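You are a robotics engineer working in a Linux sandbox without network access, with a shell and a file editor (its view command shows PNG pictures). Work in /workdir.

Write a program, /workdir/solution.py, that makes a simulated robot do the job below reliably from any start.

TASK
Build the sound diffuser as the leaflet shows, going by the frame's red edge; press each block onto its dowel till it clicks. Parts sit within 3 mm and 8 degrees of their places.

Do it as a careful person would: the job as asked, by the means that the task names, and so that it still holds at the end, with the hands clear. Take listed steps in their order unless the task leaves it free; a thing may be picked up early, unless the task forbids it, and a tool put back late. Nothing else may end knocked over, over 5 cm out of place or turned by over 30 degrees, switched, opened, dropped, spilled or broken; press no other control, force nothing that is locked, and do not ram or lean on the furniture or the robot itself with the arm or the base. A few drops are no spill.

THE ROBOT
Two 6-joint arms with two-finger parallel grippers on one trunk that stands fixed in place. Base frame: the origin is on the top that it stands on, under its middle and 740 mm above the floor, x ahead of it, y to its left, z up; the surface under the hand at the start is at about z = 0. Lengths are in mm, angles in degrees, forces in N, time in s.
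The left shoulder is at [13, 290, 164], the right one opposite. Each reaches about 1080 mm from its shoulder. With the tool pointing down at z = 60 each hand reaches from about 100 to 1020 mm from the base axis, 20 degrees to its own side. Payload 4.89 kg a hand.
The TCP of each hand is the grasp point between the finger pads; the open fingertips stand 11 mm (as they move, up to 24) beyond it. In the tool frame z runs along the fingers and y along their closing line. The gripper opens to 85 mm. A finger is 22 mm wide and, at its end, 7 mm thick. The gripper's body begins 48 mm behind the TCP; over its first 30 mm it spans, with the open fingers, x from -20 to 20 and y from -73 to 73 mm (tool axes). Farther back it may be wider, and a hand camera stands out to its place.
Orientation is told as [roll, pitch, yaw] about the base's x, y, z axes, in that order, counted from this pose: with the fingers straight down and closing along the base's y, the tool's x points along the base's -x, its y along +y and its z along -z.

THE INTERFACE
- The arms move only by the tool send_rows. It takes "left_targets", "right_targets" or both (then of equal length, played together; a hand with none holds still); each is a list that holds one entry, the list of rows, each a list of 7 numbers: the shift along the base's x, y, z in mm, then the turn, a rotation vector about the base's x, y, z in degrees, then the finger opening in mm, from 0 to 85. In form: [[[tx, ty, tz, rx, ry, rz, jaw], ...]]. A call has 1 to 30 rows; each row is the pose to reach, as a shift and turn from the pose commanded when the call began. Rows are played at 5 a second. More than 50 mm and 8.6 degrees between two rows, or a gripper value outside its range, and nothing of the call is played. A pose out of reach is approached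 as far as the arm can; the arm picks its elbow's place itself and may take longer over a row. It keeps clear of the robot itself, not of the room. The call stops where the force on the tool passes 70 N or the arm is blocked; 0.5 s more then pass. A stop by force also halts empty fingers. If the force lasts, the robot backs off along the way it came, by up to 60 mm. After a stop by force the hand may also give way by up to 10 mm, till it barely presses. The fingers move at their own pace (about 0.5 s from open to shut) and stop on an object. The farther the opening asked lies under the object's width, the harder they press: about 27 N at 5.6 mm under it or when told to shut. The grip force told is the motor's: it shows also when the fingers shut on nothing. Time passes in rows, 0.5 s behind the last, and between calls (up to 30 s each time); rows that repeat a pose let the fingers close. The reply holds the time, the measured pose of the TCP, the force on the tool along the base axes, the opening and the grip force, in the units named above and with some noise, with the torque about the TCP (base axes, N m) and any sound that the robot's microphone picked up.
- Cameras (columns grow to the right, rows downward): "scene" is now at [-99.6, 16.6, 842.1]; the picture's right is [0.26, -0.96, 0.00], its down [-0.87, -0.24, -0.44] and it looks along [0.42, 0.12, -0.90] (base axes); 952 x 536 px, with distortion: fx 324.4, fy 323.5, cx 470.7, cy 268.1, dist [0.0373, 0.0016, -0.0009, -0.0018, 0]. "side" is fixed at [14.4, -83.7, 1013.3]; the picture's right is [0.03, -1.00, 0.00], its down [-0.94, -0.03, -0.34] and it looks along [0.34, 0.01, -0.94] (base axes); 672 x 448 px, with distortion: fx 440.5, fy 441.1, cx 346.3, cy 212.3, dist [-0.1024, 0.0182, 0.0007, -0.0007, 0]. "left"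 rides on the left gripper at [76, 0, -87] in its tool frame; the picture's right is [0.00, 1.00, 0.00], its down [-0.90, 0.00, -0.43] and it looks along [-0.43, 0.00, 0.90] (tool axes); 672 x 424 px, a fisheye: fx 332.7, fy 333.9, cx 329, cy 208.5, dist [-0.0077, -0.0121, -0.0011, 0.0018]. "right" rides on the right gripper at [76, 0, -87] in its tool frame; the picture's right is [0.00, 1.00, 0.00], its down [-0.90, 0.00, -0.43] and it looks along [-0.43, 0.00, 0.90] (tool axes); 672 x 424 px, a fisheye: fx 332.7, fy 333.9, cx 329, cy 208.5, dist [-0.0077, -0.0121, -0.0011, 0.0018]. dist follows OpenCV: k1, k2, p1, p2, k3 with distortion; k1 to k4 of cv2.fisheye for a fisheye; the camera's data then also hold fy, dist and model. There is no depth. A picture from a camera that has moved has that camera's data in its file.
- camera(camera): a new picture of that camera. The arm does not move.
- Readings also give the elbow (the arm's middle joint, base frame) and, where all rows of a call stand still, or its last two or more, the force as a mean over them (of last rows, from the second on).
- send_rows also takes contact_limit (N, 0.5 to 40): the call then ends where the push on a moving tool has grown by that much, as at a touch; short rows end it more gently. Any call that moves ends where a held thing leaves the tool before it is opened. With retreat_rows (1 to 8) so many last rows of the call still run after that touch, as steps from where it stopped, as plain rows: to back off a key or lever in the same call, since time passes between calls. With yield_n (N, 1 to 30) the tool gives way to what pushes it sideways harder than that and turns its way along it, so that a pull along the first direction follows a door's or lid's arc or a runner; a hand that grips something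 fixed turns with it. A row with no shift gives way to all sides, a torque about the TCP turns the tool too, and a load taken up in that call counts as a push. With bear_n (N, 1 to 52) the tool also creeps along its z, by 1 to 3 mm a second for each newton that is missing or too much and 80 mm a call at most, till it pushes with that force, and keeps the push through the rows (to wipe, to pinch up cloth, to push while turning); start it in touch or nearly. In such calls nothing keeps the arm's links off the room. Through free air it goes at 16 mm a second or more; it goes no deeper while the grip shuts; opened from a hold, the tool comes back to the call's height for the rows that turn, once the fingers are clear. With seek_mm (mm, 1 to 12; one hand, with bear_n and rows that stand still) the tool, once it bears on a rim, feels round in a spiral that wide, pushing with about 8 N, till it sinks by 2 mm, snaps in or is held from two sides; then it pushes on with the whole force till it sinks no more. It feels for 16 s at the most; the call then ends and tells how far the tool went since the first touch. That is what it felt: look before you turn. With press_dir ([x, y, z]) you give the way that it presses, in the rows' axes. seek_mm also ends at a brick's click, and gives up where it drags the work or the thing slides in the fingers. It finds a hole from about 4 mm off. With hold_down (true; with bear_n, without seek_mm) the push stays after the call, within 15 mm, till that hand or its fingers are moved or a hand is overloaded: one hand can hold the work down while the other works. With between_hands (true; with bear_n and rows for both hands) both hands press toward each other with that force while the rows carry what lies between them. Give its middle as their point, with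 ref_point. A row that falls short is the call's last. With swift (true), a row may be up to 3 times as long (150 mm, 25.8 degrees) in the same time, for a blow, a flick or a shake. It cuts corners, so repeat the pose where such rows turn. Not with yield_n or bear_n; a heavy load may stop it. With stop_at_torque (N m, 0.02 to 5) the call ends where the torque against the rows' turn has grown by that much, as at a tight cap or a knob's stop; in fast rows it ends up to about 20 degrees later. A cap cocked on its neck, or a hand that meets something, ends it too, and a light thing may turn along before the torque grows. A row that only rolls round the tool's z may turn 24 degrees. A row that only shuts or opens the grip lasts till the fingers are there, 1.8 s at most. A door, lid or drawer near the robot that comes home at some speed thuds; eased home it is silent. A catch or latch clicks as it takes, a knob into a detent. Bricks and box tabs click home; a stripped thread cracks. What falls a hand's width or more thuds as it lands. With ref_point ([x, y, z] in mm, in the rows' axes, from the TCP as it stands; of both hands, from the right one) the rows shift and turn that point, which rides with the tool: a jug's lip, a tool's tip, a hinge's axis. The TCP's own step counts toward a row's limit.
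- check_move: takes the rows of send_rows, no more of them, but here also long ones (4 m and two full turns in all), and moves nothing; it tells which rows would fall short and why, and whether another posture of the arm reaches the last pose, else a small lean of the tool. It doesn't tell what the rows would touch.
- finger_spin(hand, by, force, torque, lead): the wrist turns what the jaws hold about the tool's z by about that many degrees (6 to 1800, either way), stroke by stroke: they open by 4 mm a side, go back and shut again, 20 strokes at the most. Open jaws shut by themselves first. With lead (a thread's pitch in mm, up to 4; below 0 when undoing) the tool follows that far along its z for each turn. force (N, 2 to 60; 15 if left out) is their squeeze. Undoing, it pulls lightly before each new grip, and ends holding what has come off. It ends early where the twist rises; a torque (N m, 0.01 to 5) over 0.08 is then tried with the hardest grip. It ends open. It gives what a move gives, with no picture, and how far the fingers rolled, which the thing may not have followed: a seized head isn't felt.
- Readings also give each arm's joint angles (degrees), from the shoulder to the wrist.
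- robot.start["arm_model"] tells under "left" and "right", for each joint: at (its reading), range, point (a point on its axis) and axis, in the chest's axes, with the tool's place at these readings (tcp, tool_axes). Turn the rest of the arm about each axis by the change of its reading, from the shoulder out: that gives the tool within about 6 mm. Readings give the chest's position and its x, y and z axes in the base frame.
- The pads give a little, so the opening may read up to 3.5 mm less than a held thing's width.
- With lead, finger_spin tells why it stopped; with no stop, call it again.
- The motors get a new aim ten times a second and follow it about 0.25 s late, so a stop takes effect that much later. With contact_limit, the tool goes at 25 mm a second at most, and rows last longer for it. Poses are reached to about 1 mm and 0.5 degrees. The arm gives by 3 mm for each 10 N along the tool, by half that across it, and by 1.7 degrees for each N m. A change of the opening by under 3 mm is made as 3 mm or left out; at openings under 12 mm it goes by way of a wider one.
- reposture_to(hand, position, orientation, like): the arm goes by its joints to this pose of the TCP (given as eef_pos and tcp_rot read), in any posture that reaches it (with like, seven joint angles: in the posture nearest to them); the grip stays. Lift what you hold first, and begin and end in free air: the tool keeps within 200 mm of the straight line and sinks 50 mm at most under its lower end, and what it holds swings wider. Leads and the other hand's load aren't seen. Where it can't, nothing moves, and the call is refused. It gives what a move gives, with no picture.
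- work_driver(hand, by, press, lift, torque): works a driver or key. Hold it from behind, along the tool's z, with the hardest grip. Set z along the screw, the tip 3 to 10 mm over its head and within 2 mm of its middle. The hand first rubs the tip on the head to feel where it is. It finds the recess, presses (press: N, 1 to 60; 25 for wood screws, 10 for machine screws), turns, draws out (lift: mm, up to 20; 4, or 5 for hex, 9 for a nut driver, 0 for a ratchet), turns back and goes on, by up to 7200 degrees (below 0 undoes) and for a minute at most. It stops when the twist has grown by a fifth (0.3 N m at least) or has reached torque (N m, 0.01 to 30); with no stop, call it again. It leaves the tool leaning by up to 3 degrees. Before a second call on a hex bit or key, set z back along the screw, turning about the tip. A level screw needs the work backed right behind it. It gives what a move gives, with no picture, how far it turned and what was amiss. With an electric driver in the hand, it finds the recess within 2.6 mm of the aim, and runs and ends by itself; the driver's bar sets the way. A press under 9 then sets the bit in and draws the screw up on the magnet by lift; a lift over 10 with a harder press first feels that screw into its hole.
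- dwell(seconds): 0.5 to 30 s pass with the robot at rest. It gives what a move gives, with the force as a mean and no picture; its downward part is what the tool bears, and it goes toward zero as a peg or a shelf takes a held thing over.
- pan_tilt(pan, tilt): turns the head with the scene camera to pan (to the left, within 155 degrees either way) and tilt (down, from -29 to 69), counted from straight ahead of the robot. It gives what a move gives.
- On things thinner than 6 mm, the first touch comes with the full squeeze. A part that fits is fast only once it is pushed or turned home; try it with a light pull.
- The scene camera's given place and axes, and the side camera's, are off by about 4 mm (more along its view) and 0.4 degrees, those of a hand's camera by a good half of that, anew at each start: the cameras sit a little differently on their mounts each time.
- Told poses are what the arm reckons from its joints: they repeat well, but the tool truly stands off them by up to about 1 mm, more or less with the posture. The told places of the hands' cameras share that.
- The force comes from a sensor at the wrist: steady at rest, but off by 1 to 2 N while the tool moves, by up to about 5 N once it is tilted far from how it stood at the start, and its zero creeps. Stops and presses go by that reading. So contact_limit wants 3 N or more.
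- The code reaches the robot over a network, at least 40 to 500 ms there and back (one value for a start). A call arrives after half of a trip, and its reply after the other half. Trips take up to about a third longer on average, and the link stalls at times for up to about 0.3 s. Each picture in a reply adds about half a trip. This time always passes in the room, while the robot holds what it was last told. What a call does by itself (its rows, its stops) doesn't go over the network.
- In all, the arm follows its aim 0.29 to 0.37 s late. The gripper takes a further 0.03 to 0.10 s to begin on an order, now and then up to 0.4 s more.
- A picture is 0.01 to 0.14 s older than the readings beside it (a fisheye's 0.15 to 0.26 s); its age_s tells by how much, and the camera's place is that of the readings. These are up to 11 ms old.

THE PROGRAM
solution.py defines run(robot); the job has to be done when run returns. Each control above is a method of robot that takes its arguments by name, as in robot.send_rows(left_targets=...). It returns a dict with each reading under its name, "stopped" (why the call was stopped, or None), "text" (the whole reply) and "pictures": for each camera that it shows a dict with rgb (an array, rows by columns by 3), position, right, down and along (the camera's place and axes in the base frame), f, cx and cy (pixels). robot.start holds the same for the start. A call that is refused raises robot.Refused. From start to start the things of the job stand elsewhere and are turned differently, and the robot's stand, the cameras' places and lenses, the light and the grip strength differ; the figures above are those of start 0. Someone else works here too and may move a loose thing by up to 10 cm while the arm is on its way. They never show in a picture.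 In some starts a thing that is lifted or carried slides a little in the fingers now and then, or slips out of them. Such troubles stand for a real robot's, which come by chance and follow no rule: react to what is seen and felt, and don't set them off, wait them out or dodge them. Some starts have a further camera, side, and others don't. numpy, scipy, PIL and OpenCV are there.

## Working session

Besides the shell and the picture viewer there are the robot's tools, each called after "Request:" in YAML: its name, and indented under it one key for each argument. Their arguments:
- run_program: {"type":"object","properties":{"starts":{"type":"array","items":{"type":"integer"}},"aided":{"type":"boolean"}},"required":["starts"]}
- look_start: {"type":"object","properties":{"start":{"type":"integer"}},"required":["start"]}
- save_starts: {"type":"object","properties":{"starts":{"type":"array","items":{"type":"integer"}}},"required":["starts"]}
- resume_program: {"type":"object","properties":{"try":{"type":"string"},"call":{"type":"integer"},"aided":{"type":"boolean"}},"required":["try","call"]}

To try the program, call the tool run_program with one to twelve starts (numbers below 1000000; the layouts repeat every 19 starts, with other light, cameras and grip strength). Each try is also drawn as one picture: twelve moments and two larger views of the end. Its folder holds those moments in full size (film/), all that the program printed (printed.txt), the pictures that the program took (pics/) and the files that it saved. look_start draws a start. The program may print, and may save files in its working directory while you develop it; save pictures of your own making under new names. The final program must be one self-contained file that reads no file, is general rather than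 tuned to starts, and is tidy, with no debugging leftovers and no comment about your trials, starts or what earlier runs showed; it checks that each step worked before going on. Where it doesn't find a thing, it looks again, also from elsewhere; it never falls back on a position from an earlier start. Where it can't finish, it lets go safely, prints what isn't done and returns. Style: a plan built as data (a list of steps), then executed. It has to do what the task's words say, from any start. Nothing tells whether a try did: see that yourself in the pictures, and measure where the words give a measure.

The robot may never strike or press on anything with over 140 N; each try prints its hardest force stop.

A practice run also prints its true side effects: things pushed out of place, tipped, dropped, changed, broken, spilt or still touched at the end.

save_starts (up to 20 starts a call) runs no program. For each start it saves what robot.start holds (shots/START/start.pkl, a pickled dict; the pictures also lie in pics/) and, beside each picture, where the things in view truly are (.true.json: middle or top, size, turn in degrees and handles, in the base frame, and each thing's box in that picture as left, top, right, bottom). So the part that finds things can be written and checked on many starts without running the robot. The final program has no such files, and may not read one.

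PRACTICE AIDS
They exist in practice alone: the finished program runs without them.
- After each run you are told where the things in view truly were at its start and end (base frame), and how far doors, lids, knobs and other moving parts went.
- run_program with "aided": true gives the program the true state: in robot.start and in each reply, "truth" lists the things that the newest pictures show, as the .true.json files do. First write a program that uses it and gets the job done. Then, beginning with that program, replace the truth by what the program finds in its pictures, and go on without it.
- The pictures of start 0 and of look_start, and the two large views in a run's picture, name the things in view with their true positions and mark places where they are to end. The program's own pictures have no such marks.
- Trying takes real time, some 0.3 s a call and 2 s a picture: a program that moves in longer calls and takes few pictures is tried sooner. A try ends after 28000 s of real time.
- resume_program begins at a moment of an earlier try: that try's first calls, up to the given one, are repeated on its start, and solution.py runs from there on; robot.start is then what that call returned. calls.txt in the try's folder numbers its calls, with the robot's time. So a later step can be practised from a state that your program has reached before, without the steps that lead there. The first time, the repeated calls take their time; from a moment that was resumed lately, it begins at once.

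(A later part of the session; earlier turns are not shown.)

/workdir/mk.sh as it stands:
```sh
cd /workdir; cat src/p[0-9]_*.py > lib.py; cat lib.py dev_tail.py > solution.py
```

```bash
cd /workdir && sh mk.sh && wc -l src/*.py lib.py solution.py && cat dev_tail.py && ls runs | tail -5
```

```text
    30 src/p0_head.py
   138 src/p1_geom.py
   108 src/p2_arm.py
   392 src/p3_see.py
   118 src/p4_hand.py
   230 src/p5_find.py
   214 src/p6_plan.py
   368 src/p7_work.py
  1598 lib.py
  1660 solution.py
  4856 total


# ======== development logging
import time as _time
np.set_printoptions(precision=2,suppress=True,linewidth=200)
_LOG=open('log.txt','w'); _N=[0]; _T=[0.]
def _log(*a):
    print('%d t%.0f'%(_N[0],_T[0]),*a,file=_LOG,flush=True)
class _Proxy:
    def __init__(s,r): s._r=r; s.start=r.start; s.Refused=r.Refused
    def __getattr__(s,n):
        f=getattr(s._r,n)
        def g(**k):
            _N[0]+=1; r=f(**k); _T[0]=r.get('time_s',_T[0])
            if n=='send_rows':
                h='left' if 'left_targets' in k else 'right'
                o={a:b for a,b in k.items() if 'targets' not in a}
                _log('   rows',h[0],len(k[h+'_targets'][0]),o or '',r[h+'_eef_pos'],r[h+'_tcp_rot'],'F',r[h+'_contact_force'],'gap',r[h+'_finger_gap'],(r['stopped'] or '').replace('the force on the tool changed by as much as was asked','CONTACT').split('; the commanded')[0].split('hand): ')[-1][:90],[l for l in r['text'].splitlines() if l.startswith('heard')] or '')
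            return r
        return g
def _wrap(cls,name,after=None):
    f=getattr(cls,name)
    def g(self,*a,**k):
        _log(name,*[getattr(x,'name',x if isinstance(x,(tuple,bool,str)) and not isinstance(x,Pick) else '') for x in a]); t=_time.process_time()
        try: r=f(self,*a,**k)
        except Mishap as m:
            _log('!!',name,m); raise
        if after: after(self,r,*a)
        return r
    setattr(cls,name,g)
def _sv(self,r):
    for t in self.scene.things(): _log('    ',t.name,t.pose[:3,3],t.pose[:3,2])
def _lk(self,v,hand):
    if hand.held: _log('     inhand',hand.in_hand[:3,3],hand.in_hand[:3,2],hand.in_hand[:3,0])
for _n in('inspect','take','set_down','mount','lower','press_home','recover','advance','move_aside'): _wrap(Builder,_n)
_wrap(Builder,'survey',_sv); _wrap(Builder,'look',_lk)
_rf=Builder.refit
def _refit(self,t,v,slack):
    p=t.pose
    try: _rf(self,t,v,slack)
    finally: _log('     refit',t.name,step_between(p,t.pose),'sharp %.2f'%sharpness(t,[v],self.scene.things(),2.0))
Builder.refit=_refit
_hc=hole_contrast
def hole_contrast(b,e,v,o):
    r=_hc(b,e,v,o)
    if r is not None:
        _log('     hole',b.name,e,'%.2f'%r)
        g=np.arange(-24,24,.6); U,V=np.meshgrid(g,g)
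        cv2.imwrite('hole_%d_%s_%.2f.png'%(_N[0],b.colour,r),v.colours_at(v.project(apply(b.pose,np.stack([U,V,0*U+e*b.height/2],-1)))).clip(0,255)[:,:,::-1].astype(np.uint8))
    return r
_mi=measure_in_hand
def measure_in_hand(b,v,t):
    r=_mi(b,v,t); _log('     inhand sharp %.2f'%r); return r
_sd=Hand.send
def _send(self,poses,**o):
    r=_sd(self,poses,**o); e=step_between(self.aim,self.pose)
    if np.abs(e).max()>.55: _log('        err',e)
    return r
Hand.send=_send
_run=run
def run(robot):
    _run(_Proxy(robot)); _log('end cpu %.0f'%_time.process_time())
007_start18
008_start0
009_start0
010_start0
011_start0
```

```bash
cd /workdir && cat src/p0_head.py src/p1_geom.py src/p2_arm.py src/p3_see.py
```

```text
"""Builds the sound diffuser: eight blocks go onto the dowels of a frame, as its leaflet shows.

The hand cameras find the frame, the leaflet and the blocks. A block that does not stand on its
bored end is first stood up on the bare mat. It is then taken by its top, measured in the hand,
set onto its dowel and pressed till it clicks. Lengths are in mm, forces in N, and angles in
degrees. A pose is a 4 x 4 matrix in the base frame.
"""
import contextlib
import copy
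import itertools
from collections import namedtuple
from dataclasses import dataclass, field

import cv2
import numpy as np
from scipy import ndimage
from scipy.spatial.transform import Rotation

# The leaflet's steps. A place is (row, column) as seen from the red edge: rows count away from
# that edge and columns to the left, both from the middle of the frame.
Step = namedtuple("Step", "colour place")
PLAN = [Step("cream", (1, 0)), Step("cream", (-1, 1)),
        Step("orange", (0, 1)), Step("orange", (-1, -1)),
        Step("teal", (1, -1)), Step("teal", (-1, 0)),
        Step("brown", (1, 1)), Step("brown", (0, 0))]


class Mishap(Exception):
    """Something did not go as planned."""

# ---------------------------------------------------------------- geometry

X, Y, Z = np.eye(3)
TOOL_DOWN = np.diag([-1.0, 1.0, -1.0, 1.0])
RANDOM = np.random.default_rng(0)


def shift(x=0.0, y=0.0, z=0.0):
    pose = np.eye(4)
    pose[:3, 3] = x, y, z
    return pose


def turn(axis, angle=1.0):
    """Rotation by the rotation vector axis * angle."""
    pose = np.eye(4)
    pose[:3, :3] = cv2.Rodrigues(np.radians(np.asarray(axis, float) * angle))[0]
    return pose


def inverse(pose):
    return np.linalg.inv(pose)


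def apply(pose, points):
    return np.asarray(points) @ pose[:3, :3].T + pose[:3, 3]


def apply_each(poses, points):
    """The points (m, 3) or (n, m, 3) under each of n poses."""
    return points @ poses[:, :3, :3].transpose(0, 2, 1) + poses[:, None, :3, 3]


def unit(vectors):
    return vectors / (np.linalg.norm(vectors, axis=-1, keepdims=True) + 1e-12)


def nudged(pose, step):
    """The pose shifted by step[:3] and turned about its own origin by step[3:], in base axes."""
    moved = turn(step[3:]) @ pose
    moved[:3, 3] = pose[:3, 3] + step[:3]
    return moved


def step_between(start, end):
    """The step for which nudged(start, step) is end."""
    spin = Rotation.from_matrix(end[:3, :3] @ start[:3, :3].T).as_rotvec(degrees=True)
    return np.concatenate([end[:3, 3] - start[:3, 3], spin])


def distance(start, end):
    """Shift and turn between two poses."""
    step = step_between(start, end)
    return np.linalg.norm(step[:3]), np.linalg.norm(step[3:])


def raised(pose, height):
    return shift(z=height) @ pose


def search(pose, spread, merit):
    """Random search round a pose: scatters poses ever more narrowly round those of most merit."""
    best = pose[None]
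    for scale in (1.0, 0.5, 0.25, 0.12):
        steps = RANDOM.normal(size=(1200, 6)) * spread * scale
        poses = best[RANDOM.integers(len(best), size=len(steps))]
        poses[:, :3, :3] = Rotation.from_rotvec(steps[:, 3:], degrees=True).as_matrix() @ poses[:, :3, :3]
        poses[:, :3, 3] += steps[:, :3]
        poses = np.concatenate([best, poses])
        best = poses[np.argsort(-merit(poses))[:30]]
    return best[0]


def line(start, end, pace=15.0):
    """Poses along the straight way from start (left out) to end."""
    step = step_between(start, end)
    count = int(max(np.linalg.norm(step[:3]) / pace, np.linalg.norm(step[3:]) / 4.0)) + 1
    return [nudged(start, step * k / count) for k in range(1, count + 1)]


def nearest(path, pose):
    """The pose on the path that lies nearest to the given one."""
    dense = path[:1] + [point for start, end in zip(path, path[1:]) for point in line(start, end, 0.5)]
    return min(dense, key=lambda point: np.linalg.norm(point[:3, 3] - pose[:3, 3]))


def span(xs, ys, zs):
    """A box, as (pose, half sizes), from its ranges along the three axes."""
    ranges = np.array([xs, ys, zs], float)
    return shift(*ranges.mean(1)), np.abs(ranges[:, 1] - ranges[:, 0]) / 2


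def stacked(boxes):
    return np.array([box[0] for box in boxes]), np.array([box[1] for box in boxes])


def point_gaps(points, boxes):
    """Distance of each point (..., 3) from each box: (..., boxes)."""
    poses, halves = boxes
    local = np.einsum("...bi,bij->...bj", points[..., None, :] - poses[:, :3, 3], poses[:, :3, :3])
    return np.linalg.norm(np.maximum(np.abs(local) - halves, 0), axis=-1)


def box_gaps(poses, halves, boxes, reach=30.0):
    """Gap of each box in poses (..., 4, 4) from each of boxes, told up to reach: (..., boxes)."""
    halves = np.broadcast_to(halves, poses.shape[:-2] + (3,))
    rough = point_gaps(poses[..., :3, 3], boxes) - np.linalg.norm(halves, axis=-1)[..., None]
    gaps = np.full(rough.shape, reach)
    near = np.nonzero(rough < reach)
    first, size_a = poses[near[:-1]], halves[near[:-1]]
    second, size_b = boxes[0][near[-1]], boxes[1][near[-1]]
    rot = np.einsum("nki,nkj->nij", first[:, :3, :3], second[:, :3, :3])
    off = np.einsum("nki,nk->ni", first[:, :3, :3], second[:, :3, 3] - first[:, :3, 3])
    mag = np.abs(rot)
    by_a = np.abs(off) - size_a - np.einsum("nij,nj->ni", mag, size_b)
    by_b = np.abs(np.einsum("nij,ni->nj", rot, off)) - size_b - np.einsum("nij,ni->nj", mag, size_a)
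    i, j = [1, 2, 0], [2, 0, 1]
    by_edges = (np.abs(off[:, j, None] * rot[:, i] - off[:, i, None] * rot[:, j])
                - size_a[:, i, None] * mag[:, j] - size_a[:, j, None] * mag[:, i]
                - size_b[:, None, i] * mag[:, :, j] - size_b[:, None, j] * mag[:, :, i])
    sine = np.sqrt(np.maximum(1 - rot ** 2, 1e-4))
    by_edges = np.where(sine > 0.05, by_edges / sine, -np.inf).reshape(-1, 9)
    gaps[near] = np.minimum(np.concatenate([by_a, by_b, by_edges], 1).max(1), reach)
    return gaps


def hidden(eye, points, boxes):
    """Whether one of the boxes lies between the eye and each point."""
    if not boxes:
        return np.zeros(len(points), bool)
    poses, halves = stacked(boxes)
    origin = np.einsum("bi,bij->bj", eye - poses[:, :3, 3], poses[:, :3, :3])
    way = np.einsum("ni,bij->nbj", points - eye, poses[:, :3, :3]) + 1e-9
    low, high = (-halves - origin) / way, (halves - origin) / way
    enter, leave = np.minimum(low, high).max(-1), np.maximum(low, high).min(-1)
    return ((enter < leave) & (enter < 1) & (leave > 0)).any(-1)


# ---------------------------------------------------------------- the robot's body

UPPER_ARM, FOREARM, WRIST_OFFSET, WRIST_LINK, TOOL_LENGTH = 425.0, 392.2, 134.0, 100.0, 242.0
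JOINT_RANGE = np.array([[-100, 160], [-85, 100], [14, 159], [-60, 265], [20, 160], [-169, 169]])
PARKED = np.array([70.0, -22.0, 62.0, 40.0, 90.0, 0.0])
HEAD_POST = [span((-130, 75), (-55, 55), (0, 125)), span((-170, 20), (-30, 30), (125, 900))]


def fingertip(opening):
    """How far the fingertips stand beyond the TCP at this opening."""
    return np.sqrt(57.5 ** 2 - (opening / 2 - 5.7) ** 2) - 33.0


def hand_boxes(opening):
    """Fingers (the first six boxes), body, wrist, camera and cable plug, in the tool frame."""
    half, tip = opening / 2, fingertip(opening)
    boxes = []
    for side in (1, -1):
        boxes += [span((-11, 11), (side * half, side * (half + 7.5)), (tip - 38, tip)),
                  span((-11, 11), (side * half, side * (half + 14)), (tip - 44, tip - 6)),
                  span((-17, 17), (side * (half - 2), side * (half + 34)), (-60, tip - 41))]
    width = max(half + 34, 70)
    return boxes + [span((-20, 20), (-width, width), (-100, -48)),
                    span((-39, 39), (-39, 39), (-200, -96)),
                    span((38, 101), (-17, 17), (-128, -80)),
                    span((-55, -30), (-18, 18), (-124, -80))]


class Arm:
    """Kinematics of one arm, elbow up. The left arm is the mirror image of the right one."""

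    def __init__(self, name, start):
        self.name = name
        self.mirror = np.diag([1.0, 1.0 if name == "right" else -1.0, 1.0, 1.0])
        shoulder = np.add(start["arm_model"][name]["point"][0], start["chest position"])
        self.shoulder = apply(self.mirror, shoulder)

    def links(self, joints):
        """Side direction, elbow, wrist point, wrist direction and tool axes of the unmirrored arm."""
        base, lift, elbow, pitch, roll, spin = np.radians(joints).T[..., None]
        ahead, side = np.cos(base) * X + np.sin(base) * Y, np.cos(base) * Y - np.sin(base) * X

        def along(angle):
            return np.sin(angle) * ahead + np.cos(angle) * Z

        bend = self.shoulder + UPPER_ARM * along(lift)
        wrist = bend + FOREARM * along(lift + elbow)
        link = along(lift + elbow - pitch + np.pi / 2)
        tool_z = np.sin(roll) * along(lift + elbow - pitch + np.pi) + np.cos(roll) * side
        tool_x = -np.cos(spin) * link - np.sin(spin) * np.cross(tool_z, link)
        return side, bend, wrist, link, np.stack([tool_x, np.cross(tool_z, tool_x), tool_z], -1)

    def poses(self, joints):
        """Tool poses (n, 4, 4) for joint angles (n, 6)."""
        side, _, wrist, link, axes = self.links(joints)
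        poses = np.tile(np.eye(4), (len(axes), 1, 1))
        poses[:, :3, :3] = axes
        poses[:, :3, 3] = wrist + WRIST_OFFSET * side + WRIST_LINK * link + TOOL_LENGTH * axes[..., 2]
        return self.mirror @ poses @ self.mirror

    def solve(self, poses):
        """Joint angles (n, 6) for tool poses (n, 4, 4), and by how many degrees each is within easy reach."""
        poses = self.mirror @ np.asarray(poses) @ self.mirror
        tool_x, tool_z = poses[:, :3, 0], poses[:, :3, 2]
        centre = poses[:, :3, 3] - TOOL_LENGTH * tool_z - self.shoulder
        radius = np.maximum(np.hypot(centre[:, 0], centre[:, 1]), WRIST_OFFSET)
        base = np.arctan2(centre[:, 1], centre[:, 0]) - np.arcsin(WRIST_OFFSET / radius)
        ahead = np.outer(np.cos(base), X) + np.outer(np.sin(base), Y)
        roll = np.arccos(np.clip((tool_z * np.cross(Z, ahead)).sum(1), -1, 1))
        lean = np.arctan2((tool_z * ahead).sum(1), tool_z[:, 2]) % (2 * np.pi) - np.pi / 2
        link = np.sin(lean)[:, None] * ahead + np.outer(np.cos(lean), Z)
        wrist = centre - WRIST_LINK * link
        out, up = (wrist * ahead).sum(1), wrist[:, 2]
        cosine = (out ** 2 + up ** 2 - UPPER_ARM ** 2 - FOREARM ** 2) / (2 * UPPER_ARM * FOREARM)
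        elbow = np.arccos(np.clip(cosine, -1, 1))
        lift = np.arctan2(out, up) - np.arctan2(FOREARM * np.sin(elbow), UPPER_ARM + FOREARM * np.cos(elbow))
        spin = np.arctan2(-(tool_x * np.cross(tool_z, link)).sum(1), -(tool_x * link).sum(1))
        joints = np.degrees(np.stack([base, lift, elbow, lift + elbow - lean + np.pi / 2, roll, spin], 1))
        spare = np.minimum(joints - JOINT_RANGE[:, 0], JOINT_RANGE[:, 1] - joints).min(1)
        return joints, np.minimum(spare, (radius - WRIST_OFFSET - 45) / 4)

    def balls(self, joints):
        """Balls (n, balls, 3) and their radii that cover the arm: its root, forearm, wrist and gripper."""
        side, bend, wrist, link, axes = self.links(joints)
        shoulder = np.broadcast_to(self.shoulder, side.shape)
        knee = wrist + WRIST_OFFSET * side
        head = knee + WRIST_LINK * link

        def chain(*rods):
            centres = [start + (end - start) * k for start, end, _, count in rods
                       for k in np.linspace(0, 1, count)]
            radii = [radius for _, _, radius, count in rods for _ in range(count)]
            return np.stack(centres, 1) * np.diag(self.mirror)[:3], np.array(radii, float)

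        return (chain((shoulder - 130 * Z, shoulder + 15 * Z, 72, 4),
                      (shoulder + 75 * side, shoulder + 155 * side, 68, 3),
                      (shoulder + 138 * side, bend + 138 * side, 55, 9)),
                chain((bend + 155 * side, bend, 66, 4), (bend + 7 * side, wrist + 7 * side, 48, 9)),
                chain((wrist - 15 * side, knee, 50, 4), (knee - 20 * link, head, 50, 3),
                      (head - 20 * axes[..., 2], head + 60 * axes[..., 2], 50, 3)),
                chain((head + axes @ [35, 0, 137], head + 222 * axes[..., 2], 80, 2)))

    def all_balls(self, joints):
        """The balls of the whole arm in one posture, and their radii."""
        chains = [(centres[0], radii) for centres, radii in self.balls(joints[None])]
        return [np.concatenate(part) for part in zip(*chains)]


# ---------------------------------------------------------------- pictures

UNKNOWN, MAT, BOARD, PAPER, RED, CREAM, ORANGE, TEAL, BROWN = range(9)
MOUNT_SLACK = np.array([2.5, 2.5, 4.0, 0.25, 0.25, 0.25])
PLAIN_END, BORED_END = 1.3, 2.2


@dataclass(eq=False)
class Camera:
    """What is learnt about a camera: how it truly sits on its mount, and how it shows the mat."""
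    mount: np.ndarray = field(default_factory=lambda: np.eye(4))
    mat: np.ndarray = None


def colour_labels(rgb, camera):
    """Sorts the pixels by redness, blueness and brightness, each counted from the green mat's."""
    logs = np.log(cv2.GaussianBlur(rgb, (0, 0), 0.8) + 8)
    tone = np.stack([logs[..., 0] - logs[..., 1], logs[..., 2] - logs[..., 1], logs.mean(-1)], -1)
    few = tone[::3, ::3].reshape(-1, 3)
    if camera.mat is None:
        camera.mat = np.median(few[(few[:, 0] < -0.1) & (few[:, 1] < 0.03) & (few[:, 2] > 4.1)], 0)
    green = few[(np.abs(few[:, :2] - camera.mat[:2]) < 0.05).all(1) & (few[:, 2] > 4.1)]
    mat = np.median(green, 0) if len(green) > 0.04 * len(few) else camera.mat
    red, blue, light = np.moveaxis(tone - mat, -1, 0)
    rules = [(light < -1.9, UNKNOWN),
             ((red - 0.7 * blue < -0.115) & (red < -0.02), TEAL),
             ((red + 0.5 * np.abs(blue) < 0.125) & (light < -1.1), UNKNOWN),
             (red + 0.5 * np.abs(blue) < 0.125, MAT),
             ((red > 0.63) & (blue > -0.1), RED),
             ((red < 0.35) & (blue > 0.05) & (light < -0.15), BOARD),
             ((red < 0.35) & (blue > 0.05), PAPER),
             ((red + 0.4 * blue < 0.315) & (light < -1.25), UNKNOWN),
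             ((red + 0.4 * blue < 0.315) & (red < 0.47), CREAM),
             ((red - blue > 0.92) | (light > 0.02), ORANGE)]
    return np.select(*zip(*rules), default=BROWN).astype(np.uint8)


def told_pose(picture):
    pose = shift(*picture["position"])
    pose[:3, :3] = np.transpose([picture["right"], picture["down"], picture["along"]])
    return pose


class View:
    """A picture with its camera's geometry and a colour label for each pixel. told is the camera's nominal pose."""

    def __init__(self, picture, camera, told):
        self.camera, self.told = camera, told
        self.rgb = np.asarray(picture["rgb"], np.float32)
        self.labels = colour_labels(self.rgb, camera)
        self.focal = np.array([picture["f"], picture.get("fy", picture["f"])])
        self.centre = np.array([picture["cx"], picture["cy"]])
        self.dist = np.append(picture.get("dist", []), np.zeros(5))[:5]
< truncated lines 330-381 >
...2.resize(covered.reshape(v.shape).astype(np.uint8), (width, height),
                          interpolation=cv2.INTER_NEAREST)
        self.labels[mask > 0] = UNKNOWN


# ---------------------------------------------------------------- models of the things

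WIDTH = 45.0
HEIGHTS = {"cream": 40.0, "orange": 68.0, "teal": 96.0, "brown": 124.0}
SHADES = {"cream": (CREAM, PAPER), "orange": (ORANGE, CREAM), "teal": (TEAL,), "brown": (BROWN, ORANGE)}
FRAME_HALF, TRAY_HALF, PITCH, DOWEL_RADIUS = 90.0, 70.0, 46.0, 5.0
FLOOR_TOP, RIM_TOP, DOWEL_TOP, BOARD_TOP = 15.0, 23.0, 35.0, 8.0
SHEET_HALF, SHEET_LENGTH, SHEET_LEAN = 210.0, 297.0, 27.0


def box_edges(box, pace):
    """Points along a box's edges, with the edge's direction and the normals of its two faces."""
    pose, half = box
    rows = []
    for axis, sides in itertools.product(range(3), itertools.product((-1, 1), repeat=2)):
        faces = np.delete(np.eye(3), axis, 0) * np.array(sides)[:, None]
        for along in np.linspace(3 - half[axis], half[axis] - 3, int(2 * half[axis] / pace)):
            point = (faces * half).sum(0) + np.eye(3)[axis] * along
            rows.append([apply(pose, point), pose[:3, axis], *(faces @ pose[:3, :3].T)])
    return np.array(rows)


class Thing:
    """A rigid thing. Its parts are boxes, the first one its body; riders are things fixed to it.

    slack is how far its pose may be off, as a shift and a turn; pose is None while it is not found.
    """

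    def __init__(self, name, shades, parts, slack, pace, inner_edges=()):
        self.name, self.shades, self.parts = name, shades, parts
        outer_edges = box_edges(parts[0], pace)
        self.edges = np.array([*outer_edges, *inner_edges])
        self.outer = np.arange(len(self.edges)) < len(outer_edges)
        self.slack = np.array(slack, float)
        self.pose = None
        self.riders = []

    def move(self, pose):
        self.pose = pose
        for rider in self.riders:
            rider.pose = None if pose is None else pose @ rider.seat

    def boxes(self):
        return [(self.pose @ pose, half) for pose, half in self.parts]


class Block(Thing):
    """Its origin is its middle. Once bore_known is set, its z runs from the bored end to the top."""

    def __init__(self, colour):
        self.colour, self.height = colour, HEIGHTS[colour]
        self.half = np.array([WIDTH, WIDTH, self.height]) / 2
        super().__init__(f"{colour} block", SHADES[colour], [(np.eye(4), self.half)], [8] * 6, 5.0)
        self.bore_known = False
        self.seat = None
        self.handled = 0
        self.pressed = self.clicked = False

    @property
    def upright(self):
        return self.pose[2, 2] > 0.85

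    def width_in(self, in_hand):
        """Its size between the fingers when it has this pose from the tool."""
        return 2 * self.half[np.abs(in_hand[1, :3]).argmax()]


def new_frame():
    """Its origin is under its middle, on the table; its x points away from the red edge."""
    outer = (-FRAME_HALF, FRAME_HALF)
    dowels = [span(*np.add.outer(np.multiply(step.place, PITCH), (-DOWEL_RADIUS, DOWEL_RADIUS)), (0, DOWEL_TOP))
              for step in PLAN]
    rim = [[TRAY_HALF * out + along * np.cross(Z, out) + RIM_TOP * Z, np.cross(Z, out), Z, -out]
           for out in (X, Y, -X, -Y) for along in np.arange(-63, 64, 7)]
    return Thing("frame", (CREAM, PAPER, RED), [span(outer, outer, (0, RIM_TOP))] + dowels,
                 [15, 15, 0.03, 0.01, 0.01, 8], 7.0, rim)


def new_leaflet():
    """Its origin is the middle of its lower edge; its x points away from the reader."""
    across, (ridge_x, _, ridge_z) = (-SHEET_HALF, SHEET_HALF), apply(turn(Y, SHEET_LEAN), SHEET_LENGTH * Z)
    pose, half = span((0, 1), across, (0, SHEET_LENGTH))
    parts = [(turn(Y, SHEET_LEAN) @ pose, half), span((ridge_x, ridge_x + 62), across, (0, ridge_z))]
    return Thing("leaflet", (PAPER, CREAM), parts, [20, 20, 0.3, 0.05, 0.05, 5], 14.0)


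def bodies(things, but=None):
    return [thing.boxes()[0] for thing in things if thing is not but and thing.pose is not None]


# ---------------------------------------------------------------- fitting models to pictures

def visible_edges(view, thing, screens):
    """Edge points in sight, with their directions along and across, mm per pixel and outline flags."""
    points = apply(thing.pose, thing.edges[:, 0])
    along, first, second = np.moveaxis(thing.edges[:, 1:] @ thing.pose[:3, :3].T, 1, 0)
    sight = view.eye - points
    facing = np.stack([(unit(sight) * first).sum(1), (unit(sight) * second).sum(1)])
    across = np.cross(unit(sight), along)
    keep = (facing.max(0) > 0.03) & (np.linalg.norm(across, axis=1) > 0.25)
    keep &= (facing.min(0) < 0) | (facing.min(0) > 0.15)
    keep &= view.labels_at(view.project(points)) != UNKNOWN
    keep[keep] = ~hidden(view.eye, (points + 3 * unit(sight))[keep], screens)
    across = unit(across) * np.sign((across * (first + second)).sum(1))[:, None]
    scale = np.linalg.norm(sight, axis=1) / view.focal[0]
    outline = thing.outer & (facing.min(0) < 0)
    return points[keep], along[keep], across[keep], scale[keep, None], outline[keep]


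def colour_offsets(view, thing, screens, reach):
    """Edge points, pixels per mm across them, and how many pixels off the thing's colour ends (or NaN)."""
    points, _, across, scale, outline = visible_edges(view, thing, screens)
    ticks = np.arange(-reach - 3.0, reach + 4.0)
    labels = view.labels_at(view.project(points[:, None] + (across * scale)[:, None] * ticks[:, None]))
    own, other = np.isin(labels, thing.shades), ~np.isin(labels, thing.shades + (UNKNOWN,))
    match = sum((own if k < 3 else other)[:, k:k - 5 or None] for k in range(6))
    marks = ticks[2:-3] + 0.5
    best = (match - 1.5 * np.abs(marks) / reach).argmax(1)
    good = outline & (match[np.arange(len(best)), best] >= 5)
    return points, across / scale, np.where(good, marks[best], np.nan)


def contrast_offsets(view, thing, screens, reach):
    """As colour_offsets, but for the steepest change in the picture, to a fraction of a pixel."""
    points, along, across, scale, _ = visible_edges(view, thing, screens)
    ticks = np.arange(-reach - 1.0, reach + 1.1, 0.5)
    grid = (ticks[:, None, None] * (across * scale)[:, None, None]
            + np.array([-1.5, 0, 1.5])[:, None] * (along * scale)[:, None, None])
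    colours = view.colours_at(view.project(points[:, None, None] + grid)).mean(2)
    slope = np.linalg.norm(colours[:, 2:] - colours[:, :-2], axis=-1)
    marks, left, middle, right = ticks[2:-2], slope[:, :-2], slope[:, 1:-1], slope[:, 2:]
    merit = middle * ((middle >= left) & (middle > right)) * np.exp(-0.5 * (marks / reach) ** 2)
    peaks = marks + 0.25 * (right - left) / np.maximum(2 * middle - left - right, 1e-3)
    best = np.arange(len(points)), merit.argmax(1)
    return points, across / scale, np.where(merit[best] > 6, peaks[best], np.nan)


def motion_terms(points, gains, origin):
    """Pixels of edge movement for each mm and each degree that the points move about the origin."""
    return np.hstack([gains, np.radians(np.cross(points - origin, gains))])


def fit(things, views, reaches, others=(), cameras=(), slack=None):
    """Moves the things, and the cameras on their mounts, till the edges match the pictures.

    There is one round for each of reaches, which tells within how many pixels an edge is sought.
    """
    anchors = [thing.pose for thing in things] + [np.eye(4)] * len(cameras)
    weights = np.concatenate([thing.slack if slack is None else slack for thing in things]
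                             + [MOUNT_SLACK] * len(cameras)) ** -2.0
    parts = [(index, part) for index, thing in enumerate(things) for part in [thing] + thing.riders]
    everything = dict.fromkeys([part for _, part in parts] + list(others))
    for reach in reaches:
        measure = colour_offsets if reach > 3 else contrast_offsets
        terms, offsets = [], []
        for (index, part), view in itertools.product(parts, views):
            points, gains, offset = measure(view, part, bodies(everything, part), reach)
            term = np.zeros((len(points), len(anchors), 6))
            term[:, index] = motion_terms(points, gains, things[index].pose[:3, 3])
            if view.camera in cameras:
                term[:, len(things) + cameras.index(view.camera)] = -motion_terms(
                    apply(inverse(view.pose), points), gains @ view.pose[:3, :3], 0)
            terms.append(term.reshape(-1, len(weights))[np.isfinite(offset)])
            offsets.append(offset[np.isfinite(offset)])
        terms, offsets = np.vstack(terms), np.concatenate(offsets)
        poses = [thing.pose for thing in things] + [camera.mount for camera in cameras]
        back = np.concatenate([step_between(pose, anchor) for pose, anchor in zip(poses, anchors)])
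        step = np.zeros(len(weights))
        for spread in (0.8, 0.5, 0.3):
            trust = 0.3 / (1 + ((offsets - terms @ step) / (spread * reach)) ** 2)
            step = np.linalg.solve(terms.T @ (terms * trust[:, None]) + np.diag(weights),
                                   terms.T @ (offsets * trust) + weights * back)
        poses = [nudged(pose, part) for pose, part in zip(poses, step.reshape(-1, 6))]
        for thing, pose in zip(things, poses):
            thing.move(pose)
        for camera, pose in zip(cameras, poses[len(things):]):
            camera.mount = pose


def sharpness(thing, views, others=(), within=1.2):
    """The share of the edge points in sight that have an edge of the picture within so many pixels."""
    offsets = np.concatenate([contrast_offsets(view, part, bodies(others, part), 3)[2]
                              for view in views for part in [thing] + thing.riders])
    return (np.abs(offsets) < within).sum() / (len(offsets) + 5)


def support(thing, views, others=()):
    """The share of the outline in sight that has the thing's colour inside it and not outside."""
    screens = bodies(others, thing)
    alike = bodies([other for other in others if set(other.shades) & set(thing.shades)], thing)
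    agree = judged = 0
    for view in views:
        points, _, across, scale, outline = visible_edges(view, thing, screens)
        points, across = points[outline], (across * (1.5 + 1.5 * scale))[outline]
        inner, outer = (view.labels_at(view.project(points + side * across)) for side in (-1, 1))
        clear = (inner != UNKNOWN) & ~hidden(view.eye, points - across, screens)
        clear &= ~hidden(view.eye, view.eye + 3 * (points + across - view.eye), alike)
        agree += (clear & np.isin(inner, thing.shades) & ~np.isin(outer, thing.shades)).sum()
        judged += clear.sum()
    return agree / (judged + 5)


def credence(thing, views, others):
    """How well the pictures bear out the thing's pose, by colour and by edges, from 0 to 1."""
    return (support(thing, views, others) + sharpness(thing, views, others, 2.0)) / 2


def has_moved(thing, view, others):
    """Whether the picture shows the table where the thing should hide it, and lacks its edges."""
    pose, half = thing.boxes()[0]
    grid = np.array(list(itertools.product(np.linspace(-1, 1, 5), repeat=3))) * np.maximum(half - 5, 0)
    labels = view.labels_at(view.project(apply(pose, grid)))
    table = np.isin(labels, (MAT, BOARD) if isinstance(thing, Block) else (MAT,))
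    return table.sum() > 0.2 * (labels != UNKNOWN).sum() + 10 and sharpness(thing, [view], others, 2.0) < 0.55


def best_fit(thing, guesses, views, reaches, others=(), slack=None):
    """Fits from each guess and keeps the sharpest result, the first when in doubt. Gives its sharpness."""
    trials = []
    for guess in guesses:
        thing.move(guess)
        fit([thing], views, reaches, others, slack=slack)
        trials.append((sharpness(thing, views, others), thing.pose))
    best = np.argmax([merit - 0.03 * (index > 0) for index, (merit, _) in enumerate(trials)])
    thing.move(trials[best][1])
    return trials[best][0]


def choose_axis(block, views, others):
    """A block that is nearly a cube may have its axis any of three ways: takes the one that fits best."""
    if abs(block.height - WIDTH) < 10 and not block.bore_known:
        guesses = sorted((block.pose, block.pose @ turn(X, 90), block.pose @ turn(Y, 90)),
                         key=lambda pose: -abs(pose[2, 2]))
        best_fit(block, guesses, views, (5, 3, 2, 2), others)
    if block.pose[2, 2] < 0 and not block.bore_known:
        block.pose = block.pose @ turn(X, 180)


def measure_in_hand(block, view, tool):
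    """Fits the held block, which can slide and swing between the pads. Gives the fit's sharpness."""
    local = copy.copy(view)
    local.told, local.rgb = inverse(tool) @ view.told, cv2.GaussianBlur(view.rgb, (0, 0), 1.5)
    block.pose = inverse(tool) @ block.pose
    points, _, across, scale, _ = visible_edges(local, block, [])
    sides = [apply(inverse(block.pose), points + side * across * scale) for side in (-2.5, 2.5)]

    def contrast(poses):
        inner, outer = (local.colours_at(local.project(apply_each(poses, side))) for side in sides)
        return np.sqrt(np.minimum(np.linalg.norm(inner - outer, axis=-1), 40)).sum(1)

    guesses = [block.pose, search(block.pose, [7, 0.3, 7, 0, 6, 0], contrast)]
    local.rgb = view.rgb
    merit = best_fit(block, guesses, [local], (3, 3, 2, 2), slack=[5, 1.5, 5, 0.5, 5, 0.5])
    block.pose = tool @ block.pose
    return merit


def hole_contrast(block, end, view, others):
    """How much more uneven the middle of an end is than the face round it; None if it is not well in sight."""
    ticks = np.arange(-13.0, 13.1)
    u, v = (axis.ravel() for axis in np.meshgrid(ticks, ticks))
    points = apply(block.pose, np.column_stack([u, v, np.full(len(u), end * block.height / 2)]))
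    sight, pixels = view.eye - points.mean(0), view.project(points)
    in_sight = (view.labels_at(pixels) != UNKNOWN) | (np.hypot(u, v) < 8)
    if (unit(sight) @ block.pose[:3, 2] * end < 0.5 or np.linalg.norm(sight) > 280 or in_sight.mean() < 0.9
            or hidden(view.eye, points, bodies(others, block)).any()):
        return None
    light = cv2.GaussianBlur(np.log(view.colours_at(pixels[None])[0].mean(1) + 12).reshape(len(ticks), -1), (0, 0), 1.0)
    slope = np.hypot(*np.gradient(light)).ravel()
    radius = np.hypot(u, v)
    return np.percentile(slope[radius < 7], 75) / (np.percentile(slope[radius > 9], 75) + 0.004)


def read_bore(block, view, others):
    """Notes which end is bored, if the picture tells. Tells whether the block's z had to be turned round."""
    for end in (1, -1):
        contrast = hole_contrast(block, end, view, others)
        if contrast is not None and not PLAIN_END < contrast < BORED_END:
            block.bore_known = True
            if (contrast >= BORED_END) == (end == 1):
                block.pose = block.pose @ turn(X, 180)
                return True
    return False
```

```bash
cd /workdir && cat src/p4_hand.py src/p5_find.py
```

```text
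# ---------------------------------------------------------------- moving a hand

OPEN, GRIP = 85.0, 30.0
GIVE = 0.36


def paced(start, path, speed):
    """Picks the poses of a dense path that make rows of at most speed mm, easing in and out."""
    path = [start] + list(path)
    steps = np.array([distance(a, b) for a, b in zip(path, path[1:])])
    along = np.concatenate([[0], np.cumsum(np.maximum(steps[:, 0] / speed, steps[:, 1] / 7.0) + 1e-6)])
    weights = np.array([0.5] + [1.0] * max(int(np.ceil(along[-1] - 1.3)), 0) + [0.55, 0.25])
    poses = []
    for mark in np.cumsum(weights) / weights.sum() * along[-1]:
        k = min(np.searchsorted(along, mark), len(path) - 1)
        part = (mark - along[k - 1]) / (along[k] - along[k - 1])
        poses.append(nudged(path[k - 1], step_between(path[k - 1], path[k]) * part))
    return poses


class Hand:
    """One arm with its gripper and camera.

    aim is the pose that it was last told, trimmed to what it reads, and standby its posture while the other arm works.
    It holds the block held, whose pose from the tool is in_hand.
    """

    def __init__(self, robot, name):
        self.robot, self.name = robot, name
        self.arm, self.camera = Arm(name, robot.start), Camera()
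        self.reply = robot.start
        self.aim, self.opening = self.pose, OPEN
        self.lens = inverse(self.pose) @ told_pose(robot.start["pictures"][name])
        self.parking = self.arm.poses(PARKED[None])[0]
        self.standby = self.joints
        self.held = self.in_hand = None
        self.clicked = False

    @property
    def pose(self):
        pose = shift(*self.reply[f"{self.name}_eef_pos"])
        pose[:3, :3] = Rotation.from_euler("xyz", self.reply[f"{self.name}_tcp_rot"], degrees=True).as_matrix()
        return pose @ TOOL_DOWN

    @property
    def joints(self):
        return np.delete(self.reply[f"{self.name}_joint angles"], 2)

    @property
    def gap(self):
        return self.reply[f"{self.name}_finger_gap"]

    @property
    def parked(self):
        return distance(self.aim, self.parking)[0] < 20

    @property
    def gripping(self):
        return self.held is not None and abs(self.gap - self.held.width_in(self.in_hand)) < 3.5

    def send(self, poses, **options):
        """Plays the poses as rows. Tells whether they ran to their end."""
        while poses:
            count = 1
            while count < min(len(poses), 30) and distance(self.aim, poses[count])[1] < 150:
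                count += 1
            rows = [[*map(float, step_between(self.aim, pose)), float(self.opening)] for pose in poses[:count]]
            self.reply = self.robot.send_rows(**{f"{self.name}_targets": [rows]}, **options)
            self.clicked |= any(word in row for row in self.reply["text"].splitlines()
                                if row.startswith("heard") for word in ("snap", "click"))
            if self.reply["stopped"]:
                on_line = "row's line" in self.reply["stopped"]
                self.aim = nearest([self.aim] + poses[:count], self.pose) if on_line else self.pose
                return False
            self.aim, poses = poses[count - 1], poses[count:]
        if "bear_n" not in options:
            self.aim = nudged(self.aim, np.clip(step_between(self.aim, self.pose), -1, 1) * [0.4, 0.4, 0.4, 0, 0, 0])
        return True

    def follow(self, path, speed=45.0):
        """Follows a path through free air to its end."""
        for _ in range(3):
            if not self.send(paced(self.aim, path, speed) + path[-1:]):
                raise Mishap(f"the {self.name} hand was {self.reply['stopped']}")
            error = step_between(self.aim, self.pose)
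            if np.abs(error).max() < 0.8:
                return
            self.aim, path = nudged(self.aim, error * (np.abs(error) > 0.55)), path[-1:]
            if np.linalg.norm(error[:3]) > 25 or np.linalg.norm(error[3:]) > 8:
                break
        raise Mishap(f"the {self.name} hand fell short of its goal")

    def straight(self, goal, speed=25.0):
        self.follow(line(self.aim, goal), speed)

    def feel(self, goal, limit, pace=5.0):
        """Goes slowly toward the goal. Tells whether it was stopped on the way."""
        return not self.send(line(self.aim, goal, pace), contact_limit=limit)

    def square_up(self):
        """The arm lets small errors of turn stand; a short twist and back makes it take them out."""
        if distance(self.aim, self.pose)[1] > 0.25:
            self.send([self.aim @ turn(Z, 1.6), self.aim, self.aim])

    def seek(self):
        """Feels round with the held block till it sinks onto what it bears on, and pushes it on."""
        self.send([self.aim] * 3, bear_n=16.0, seek_mm=3.0)
        self.aim = self.pose

    def press(self, force):
        """Pushes along the fingers with this force."""
        if self.send([self.aim] * 8, bear_n=force):
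            self.aim = self.aim @ shift(z=(inverse(self.aim) @ self.pose)[2, 3] + GIVE * force)

    def set_jaw(self, opening):
        self.opening = opening
        self.send([self.aim] * 2)

# ---------------------------------------------------------------- finding the things

CELL = 7.0
GROUND = np.stack(np.meshgrid(np.arange(-100, 800, CELL), np.arange(-650, 700, CELL), 0.0, indexing="ij"), -1)[:, :, 0]
LEVELS = np.arange(CELL, 190, CELL)
TABLE = span((-900, 900), (-900, 900), (-100, 0))
CREDIBLE = 0.68


def votes_at(points, views):
    """For each label, the number of pictures that show it at each point: (labels, points)."""
    votes = np.zeros((BROWN + 1, len(points)), np.float32)
    for view in views:
        votes[view.labels_at(view.project(points)), np.arange(len(points))] += 1
    votes[UNKNOWN] = 0
    return votes


def ground_votes(views, height=0.0):
    return votes_at((GROUND + height * Z).reshape(-1, 3), views).reshape(-1, *GROUND.shape[:2])


def share(votes, shades):
    return votes[list(shades)].sum(0) / (votes.sum(0) + 1)


def likeness(votes, shades):
    """Near 1 where all pictures show these shades; below 0 where they see past to the table."""
    return share(votes, shades) - 2 * share(votes, (MAT, BOARD))


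def best_place(layers, yaws):
    """Slides and turns a pattern over the table; each layer is (map, x range, y range). Gives merit and pose."""
    reach = int(max(np.hypot(np.abs(xs).max(), np.abs(ys).max()) for _, xs, ys in layers) / CELL) + 1
    ticks = np.arange(-reach, reach + 1) * CELL
    offsets = np.stack(np.meshgrid(ticks, ticks, 0.0, indexing="ij"), -1)[:, :, 0]
    best = (-np.inf, None)
    for yaw in yaws:
        local, merit = apply(turn(Z, -yaw), offsets), 0
        for chart, *ranges in layers:
            kernel = np.prod([np.clip(0.5 + np.minimum(local[..., k] - low, high - local[..., k]) / CELL, 0, 1)
                              for k, (low, high) in enumerate(ranges)], 0)
            merit = merit + cv2.filter2D(chart, -1, kernel / kernel.sum(), borderType=cv2.BORDER_CONSTANT)
        cell = np.unravel_index(merit.argmax(), merit.shape)
        if merit[cell] > best[0]:
            best = (merit[cell], shift(*GROUND[cell]) @ turn(Z, yaw))
    return best


def cells_of(points):
    """Row, column and level of each point in the grid of voxels, as fractions."""
    return np.moveaxis((points - GROUND[0, 0] - LEVELS[0] * Z) / CELL, -1, 0)


class Hull:
    """The space over the table that no picture sees through, and what each picture shows at it."""

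    def __init__(self, views, area, leaflet):
        cells = np.argwhere(np.repeat(area[..., None], len(LEVELS), 2))
        points = GROUND[cells[:, 0], cells[:, 1]] + np.outer(LEVELS[cells[:, 2]], Z)
        through = np.zeros(len(points))
        for view in views:
            left = through < 3
            through[left] += np.isin(view.labels_at(view.project(points[left])), (MAT, BOARD))
        self.views, self.cells, self.points = views, cells[through < 3], points[through < 3]
        self.labels = np.array([view.labels_at(view.project(self.points)) for view in views])
        self.looks = (self.labels != UNKNOWN).sum(0) + 1
        for view, labels in zip(views, self.labels):
            solid = np.nonzero(labels > BOARD)[0]
            behind = self.behind(view, self.points[solid])
            on_table = ndimage.map_coordinates(area, cells_of(behind)[:2], order=0)
            labels[solid[~on_table | hidden(view.eye, behind, bodies([leaflet]))]] = UNKNOWN

    @staticmethod
    def behind(view, points):
        """Where the lines of sight to the points meet the table's plane."""
        return view.eye + (points - view.eye) * view.eye[2] / np.maximum(view.eye[2] - points[:, 2:], 1)

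    def likeness(self, block, known, discount):
        """How like the block's colour each voxel is. What known things account for counts less by discount."""
        votes = (self.labels == block.shades[0]).astype(np.float32)
        screens = bodies([thing for thing in known if block.shades[0] in thing.shades])
        for view, vote in zip(self.views, votes):
            vote[vote > 0] -= discount * hidden(view.eye, self.behind(view, self.points[vote > 0]), screens)
        alike = (votes.sum(0) - 2 * np.isin(self.labels, (MAT, BOARD)).sum(0)) / self.looks
        likely = np.nonzero(alike > 0)[0]
        taken = stacked([box for thing in known for box in thing.boxes()])
        alike[likely[point_gaps(self.points[likely], taken).min(1) < 2]] = -1
        values = np.full(GROUND.shape[:2] + LEVELS.shape, -1.0, np.float32)
        values[tuple(self.cells.T)] = np.maximum(alike, -1)
        return values


def resting_guesses(block, values):
    """The likeliest standing pose and lying pose of the block on the table or on a board."""
    guesses = []
    for length, height, tip in ((WIDTH, block.height, 0), (block.height, WIDTH, 90)):
        chart = values[..., LEVELS < height + 2].mean(-1)
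        layers = [(chart, (-length / 2, length / 2), (-WIDTH / 2, WIDTH / 2))]
        merit, pose = best_place(layers, np.arange(0, 90 + tip, 7.5))
        if merit > 0.05:
            guesses.append(raised(pose, height / 2 + 6) @ turn(Y, tip))
    return guesses


def free_guesses(block, values, centre):
    """Poses near the centre, at any height and slant, in which the block fills space of its colour."""
    ticks = [np.linspace(3 - half, half - 3, int(half / 6)) for half in block.half]
    inside = np.array(list(itertools.product(*ticks)))

    def filling(poses):
        cells = cells_of(apply_each(poses, inside))
        return ndimage.map_coordinates(values, cells, order=1, mode="grid-constant", cval=-1).mean(1)

    starts = [shift(*centre) @ turn(Z, yaw) @ turn(Y, tip)
              for tip, yaw in ((0, 0), *itertools.product((65,), range(0, 360, 60)))]
    return [search(start, [10, 10, 10, 18, 18, 18], filling) for start in starts]


class Scene:
    """What the pictures have shown: the things, the table's area and where its mat is bare."""

    def __init__(self):
        self.frame, self.leaflet = new_frame(), new_leaflet()
        self.blocks = [Block(step.colour) for step in PLAN]
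        self.area = np.zeros(GROUND.shape[:2], bool)
        self.bare = np.zeros(GROUND.shape[:2], bool)
        self.certain = False

    def things(self):
        return [thing for thing in (self.frame, self.leaflet, *self.blocks) if thing.pose is not None]

    def loose(self):
        return [block for block in self.blocks if block.seat is None]

    def missing(self):
        return [thing for thing in (self.frame, self.leaflet, *self.loose()) if thing.pose is None]

    def boxes(self, but=None):
        return [box for thing in self.things() if thing is not but for box in thing.boxes()]

    def update(self, views, cameras):
        """Keeps the things that the pictures confirm and seeks the others; calibrates the cameras given."""
        self.map_table(views)
        for thing in (self.frame, self.leaflet, *self.loose()):
            if thing.pose is not None:
                fit([thing], views, (6, 3, 2), self.things())
                self.keep_if_credible(thing, views)
        if self.frame.pose is None:
            self.seek_frame(views, cameras)
        if self.leaflet.pose is None:
            self.seek_leaflet(views)
        if self.frame.pose is not None and self.missing():
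            hull = Hull(views, self.area, self.leaflet)
            for freely in (False, True):
                for block in sorted(self.loose(), key=lambda block: -block.height):
                    if block.pose is None:
                        self.seek_block(block, hull, views, freely)
        self.certain = not self.missing()
        if self.certain:
            fit([self.frame] + self.loose(), views, (4, 3, 3, 2, 2), self.things(), cameras)
            for block in self.loose():
                choose_axis(block, views, self.things())

    def keep_if_credible(self, thing, views):
        if credence(thing, views, self.things()) < (0.45 if thing is self.leaflet else CREDIBLE):
            thing.move(None)

    def map_table(self, views):
        votes = ground_votes(views)
        self.bare = np.where(votes.sum(0) > 1, share(votes, (MAT,)) > 0.45, self.bare)
        _, parts, stats, _ = cv2.connectedComponentsWithStats(ndimage.binary_opening(self.bare).astype(np.uint8))
        large = (np.isin(parts, 1 + np.nonzero(stats[1:, cv2.CC_STAT_AREA] > 400)[0]) | self.area).astype(np.uint8)
        if large.any():
            self.area = cv2.fillConvexPoly(large, cv2.convexHull(cv2.findNonZero(large)), 1) > 0

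    def seek_frame(self, views, cameras):
        votes, across = ground_votes(views, RIM_TOP - 4), (-FRAME_HALF, FRAME_HALF)
        layers = [(likeness(votes, (RED,)) * self.area, (-FRAME_HALF, -TRAY_HALF), across),
                  (likeness(votes, (CREAM, ORANGE, TEAL, BROWN)), (-TRAY_HALF, FRAME_HALF), across),
                  (likeness(votes, (CREAM,)), (TRAY_HALF, FRAME_HALF), across)]
        self.frame.move(best_place(layers, np.arange(0, 360, 4))[1])
        fit([self.frame], views, (14, 8, 5), self.things())
        fit([self.frame], views, (6, 4, 3, 2), self.things(), cameras)
        self.keep_if_credible(self.frame, views)
        if self.frame.pose is None:
            for camera in cameras:
                camera.mount = np.eye(4)

    def seek_leaflet(self, views):
        votes, across = ground_votes(views), (-SHEET_HALF, SHEET_HALF)
        layers = [(share(votes, (PAPER, CREAM)) * self.area, (0, 120), across),
                  (-share(votes, (MAT,)), (0, 20), across),
                  (share(votes, (MAT, BOARD)) * self.area / 2, (-20, 0), across)]
        self.leaflet.move(best_place(layers, np.arange(-60, 61, 2))[1])
        fit([self.leaflet], views, (20, 12, 8, 5, 3, 2), self.things())
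        self.keep_if_credible(self.leaflet, views)

    def seek_block(self, block, hull, views, freely):
        """Tries the likeliest spots of the block's colour: as it would rest on the table, or freely."""
        others, trials = self.things(), []
        values = hull.likeness(block, others, 0.3 if freely else 1.0)
        taken = stacked(self.boxes() + [TABLE])
        for _ in range(2 if freely else 4):
            smooth = ndimage.uniform_filter(values, 5, mode="nearest")
            row, column, level = np.unravel_index(smooth.argmax(), smooth.shape)
            centre = GROUND[row, column] + LEVELS[level] * Z
            reach = np.linalg.norm(GROUND - GROUND[row, column], axis=-1)[..., None] - block.height
            near = np.where(reach < 15, values, np.float32(-1))
            for guess in free_guesses(block, near, centre) if freely else resting_guesses(block, near):
                block.move(guess)
                fit([block], views, (10, 6, 4, 3, 2, 2), others)
                if box_gaps(block.pose[None], block.half, taken).min() > -10:
                    trials.append((credence(block, views, others), block.pose))
            merit, pose = max(trials, key=lambda trial: trial[0], default=(0, None))
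            if merit > 0.78:
                break
            values = np.where(reach < 0, np.float32(-1), values)
        block.bore_known = False
        block.move(pose if merit > CREDIBLE else None)

    def spots(self, block):
        """Places on the bare mat that are well away from the table's edges and from the other things."""
        roomy = (ndimage.distance_transform_edt(self.bare) * CELL > 40) & (
            ndimage.distance_transform_edt(self.area) * CELL > 110)
        points = GROUND[::5, ::5][roomy[::5, ::5]]
        gaps = point_gaps(points + 10 * Z, stacked(self.boxes(but=block))).min(1)
        return points[(gaps > 85) & (points[:, 0] > 150)]
```

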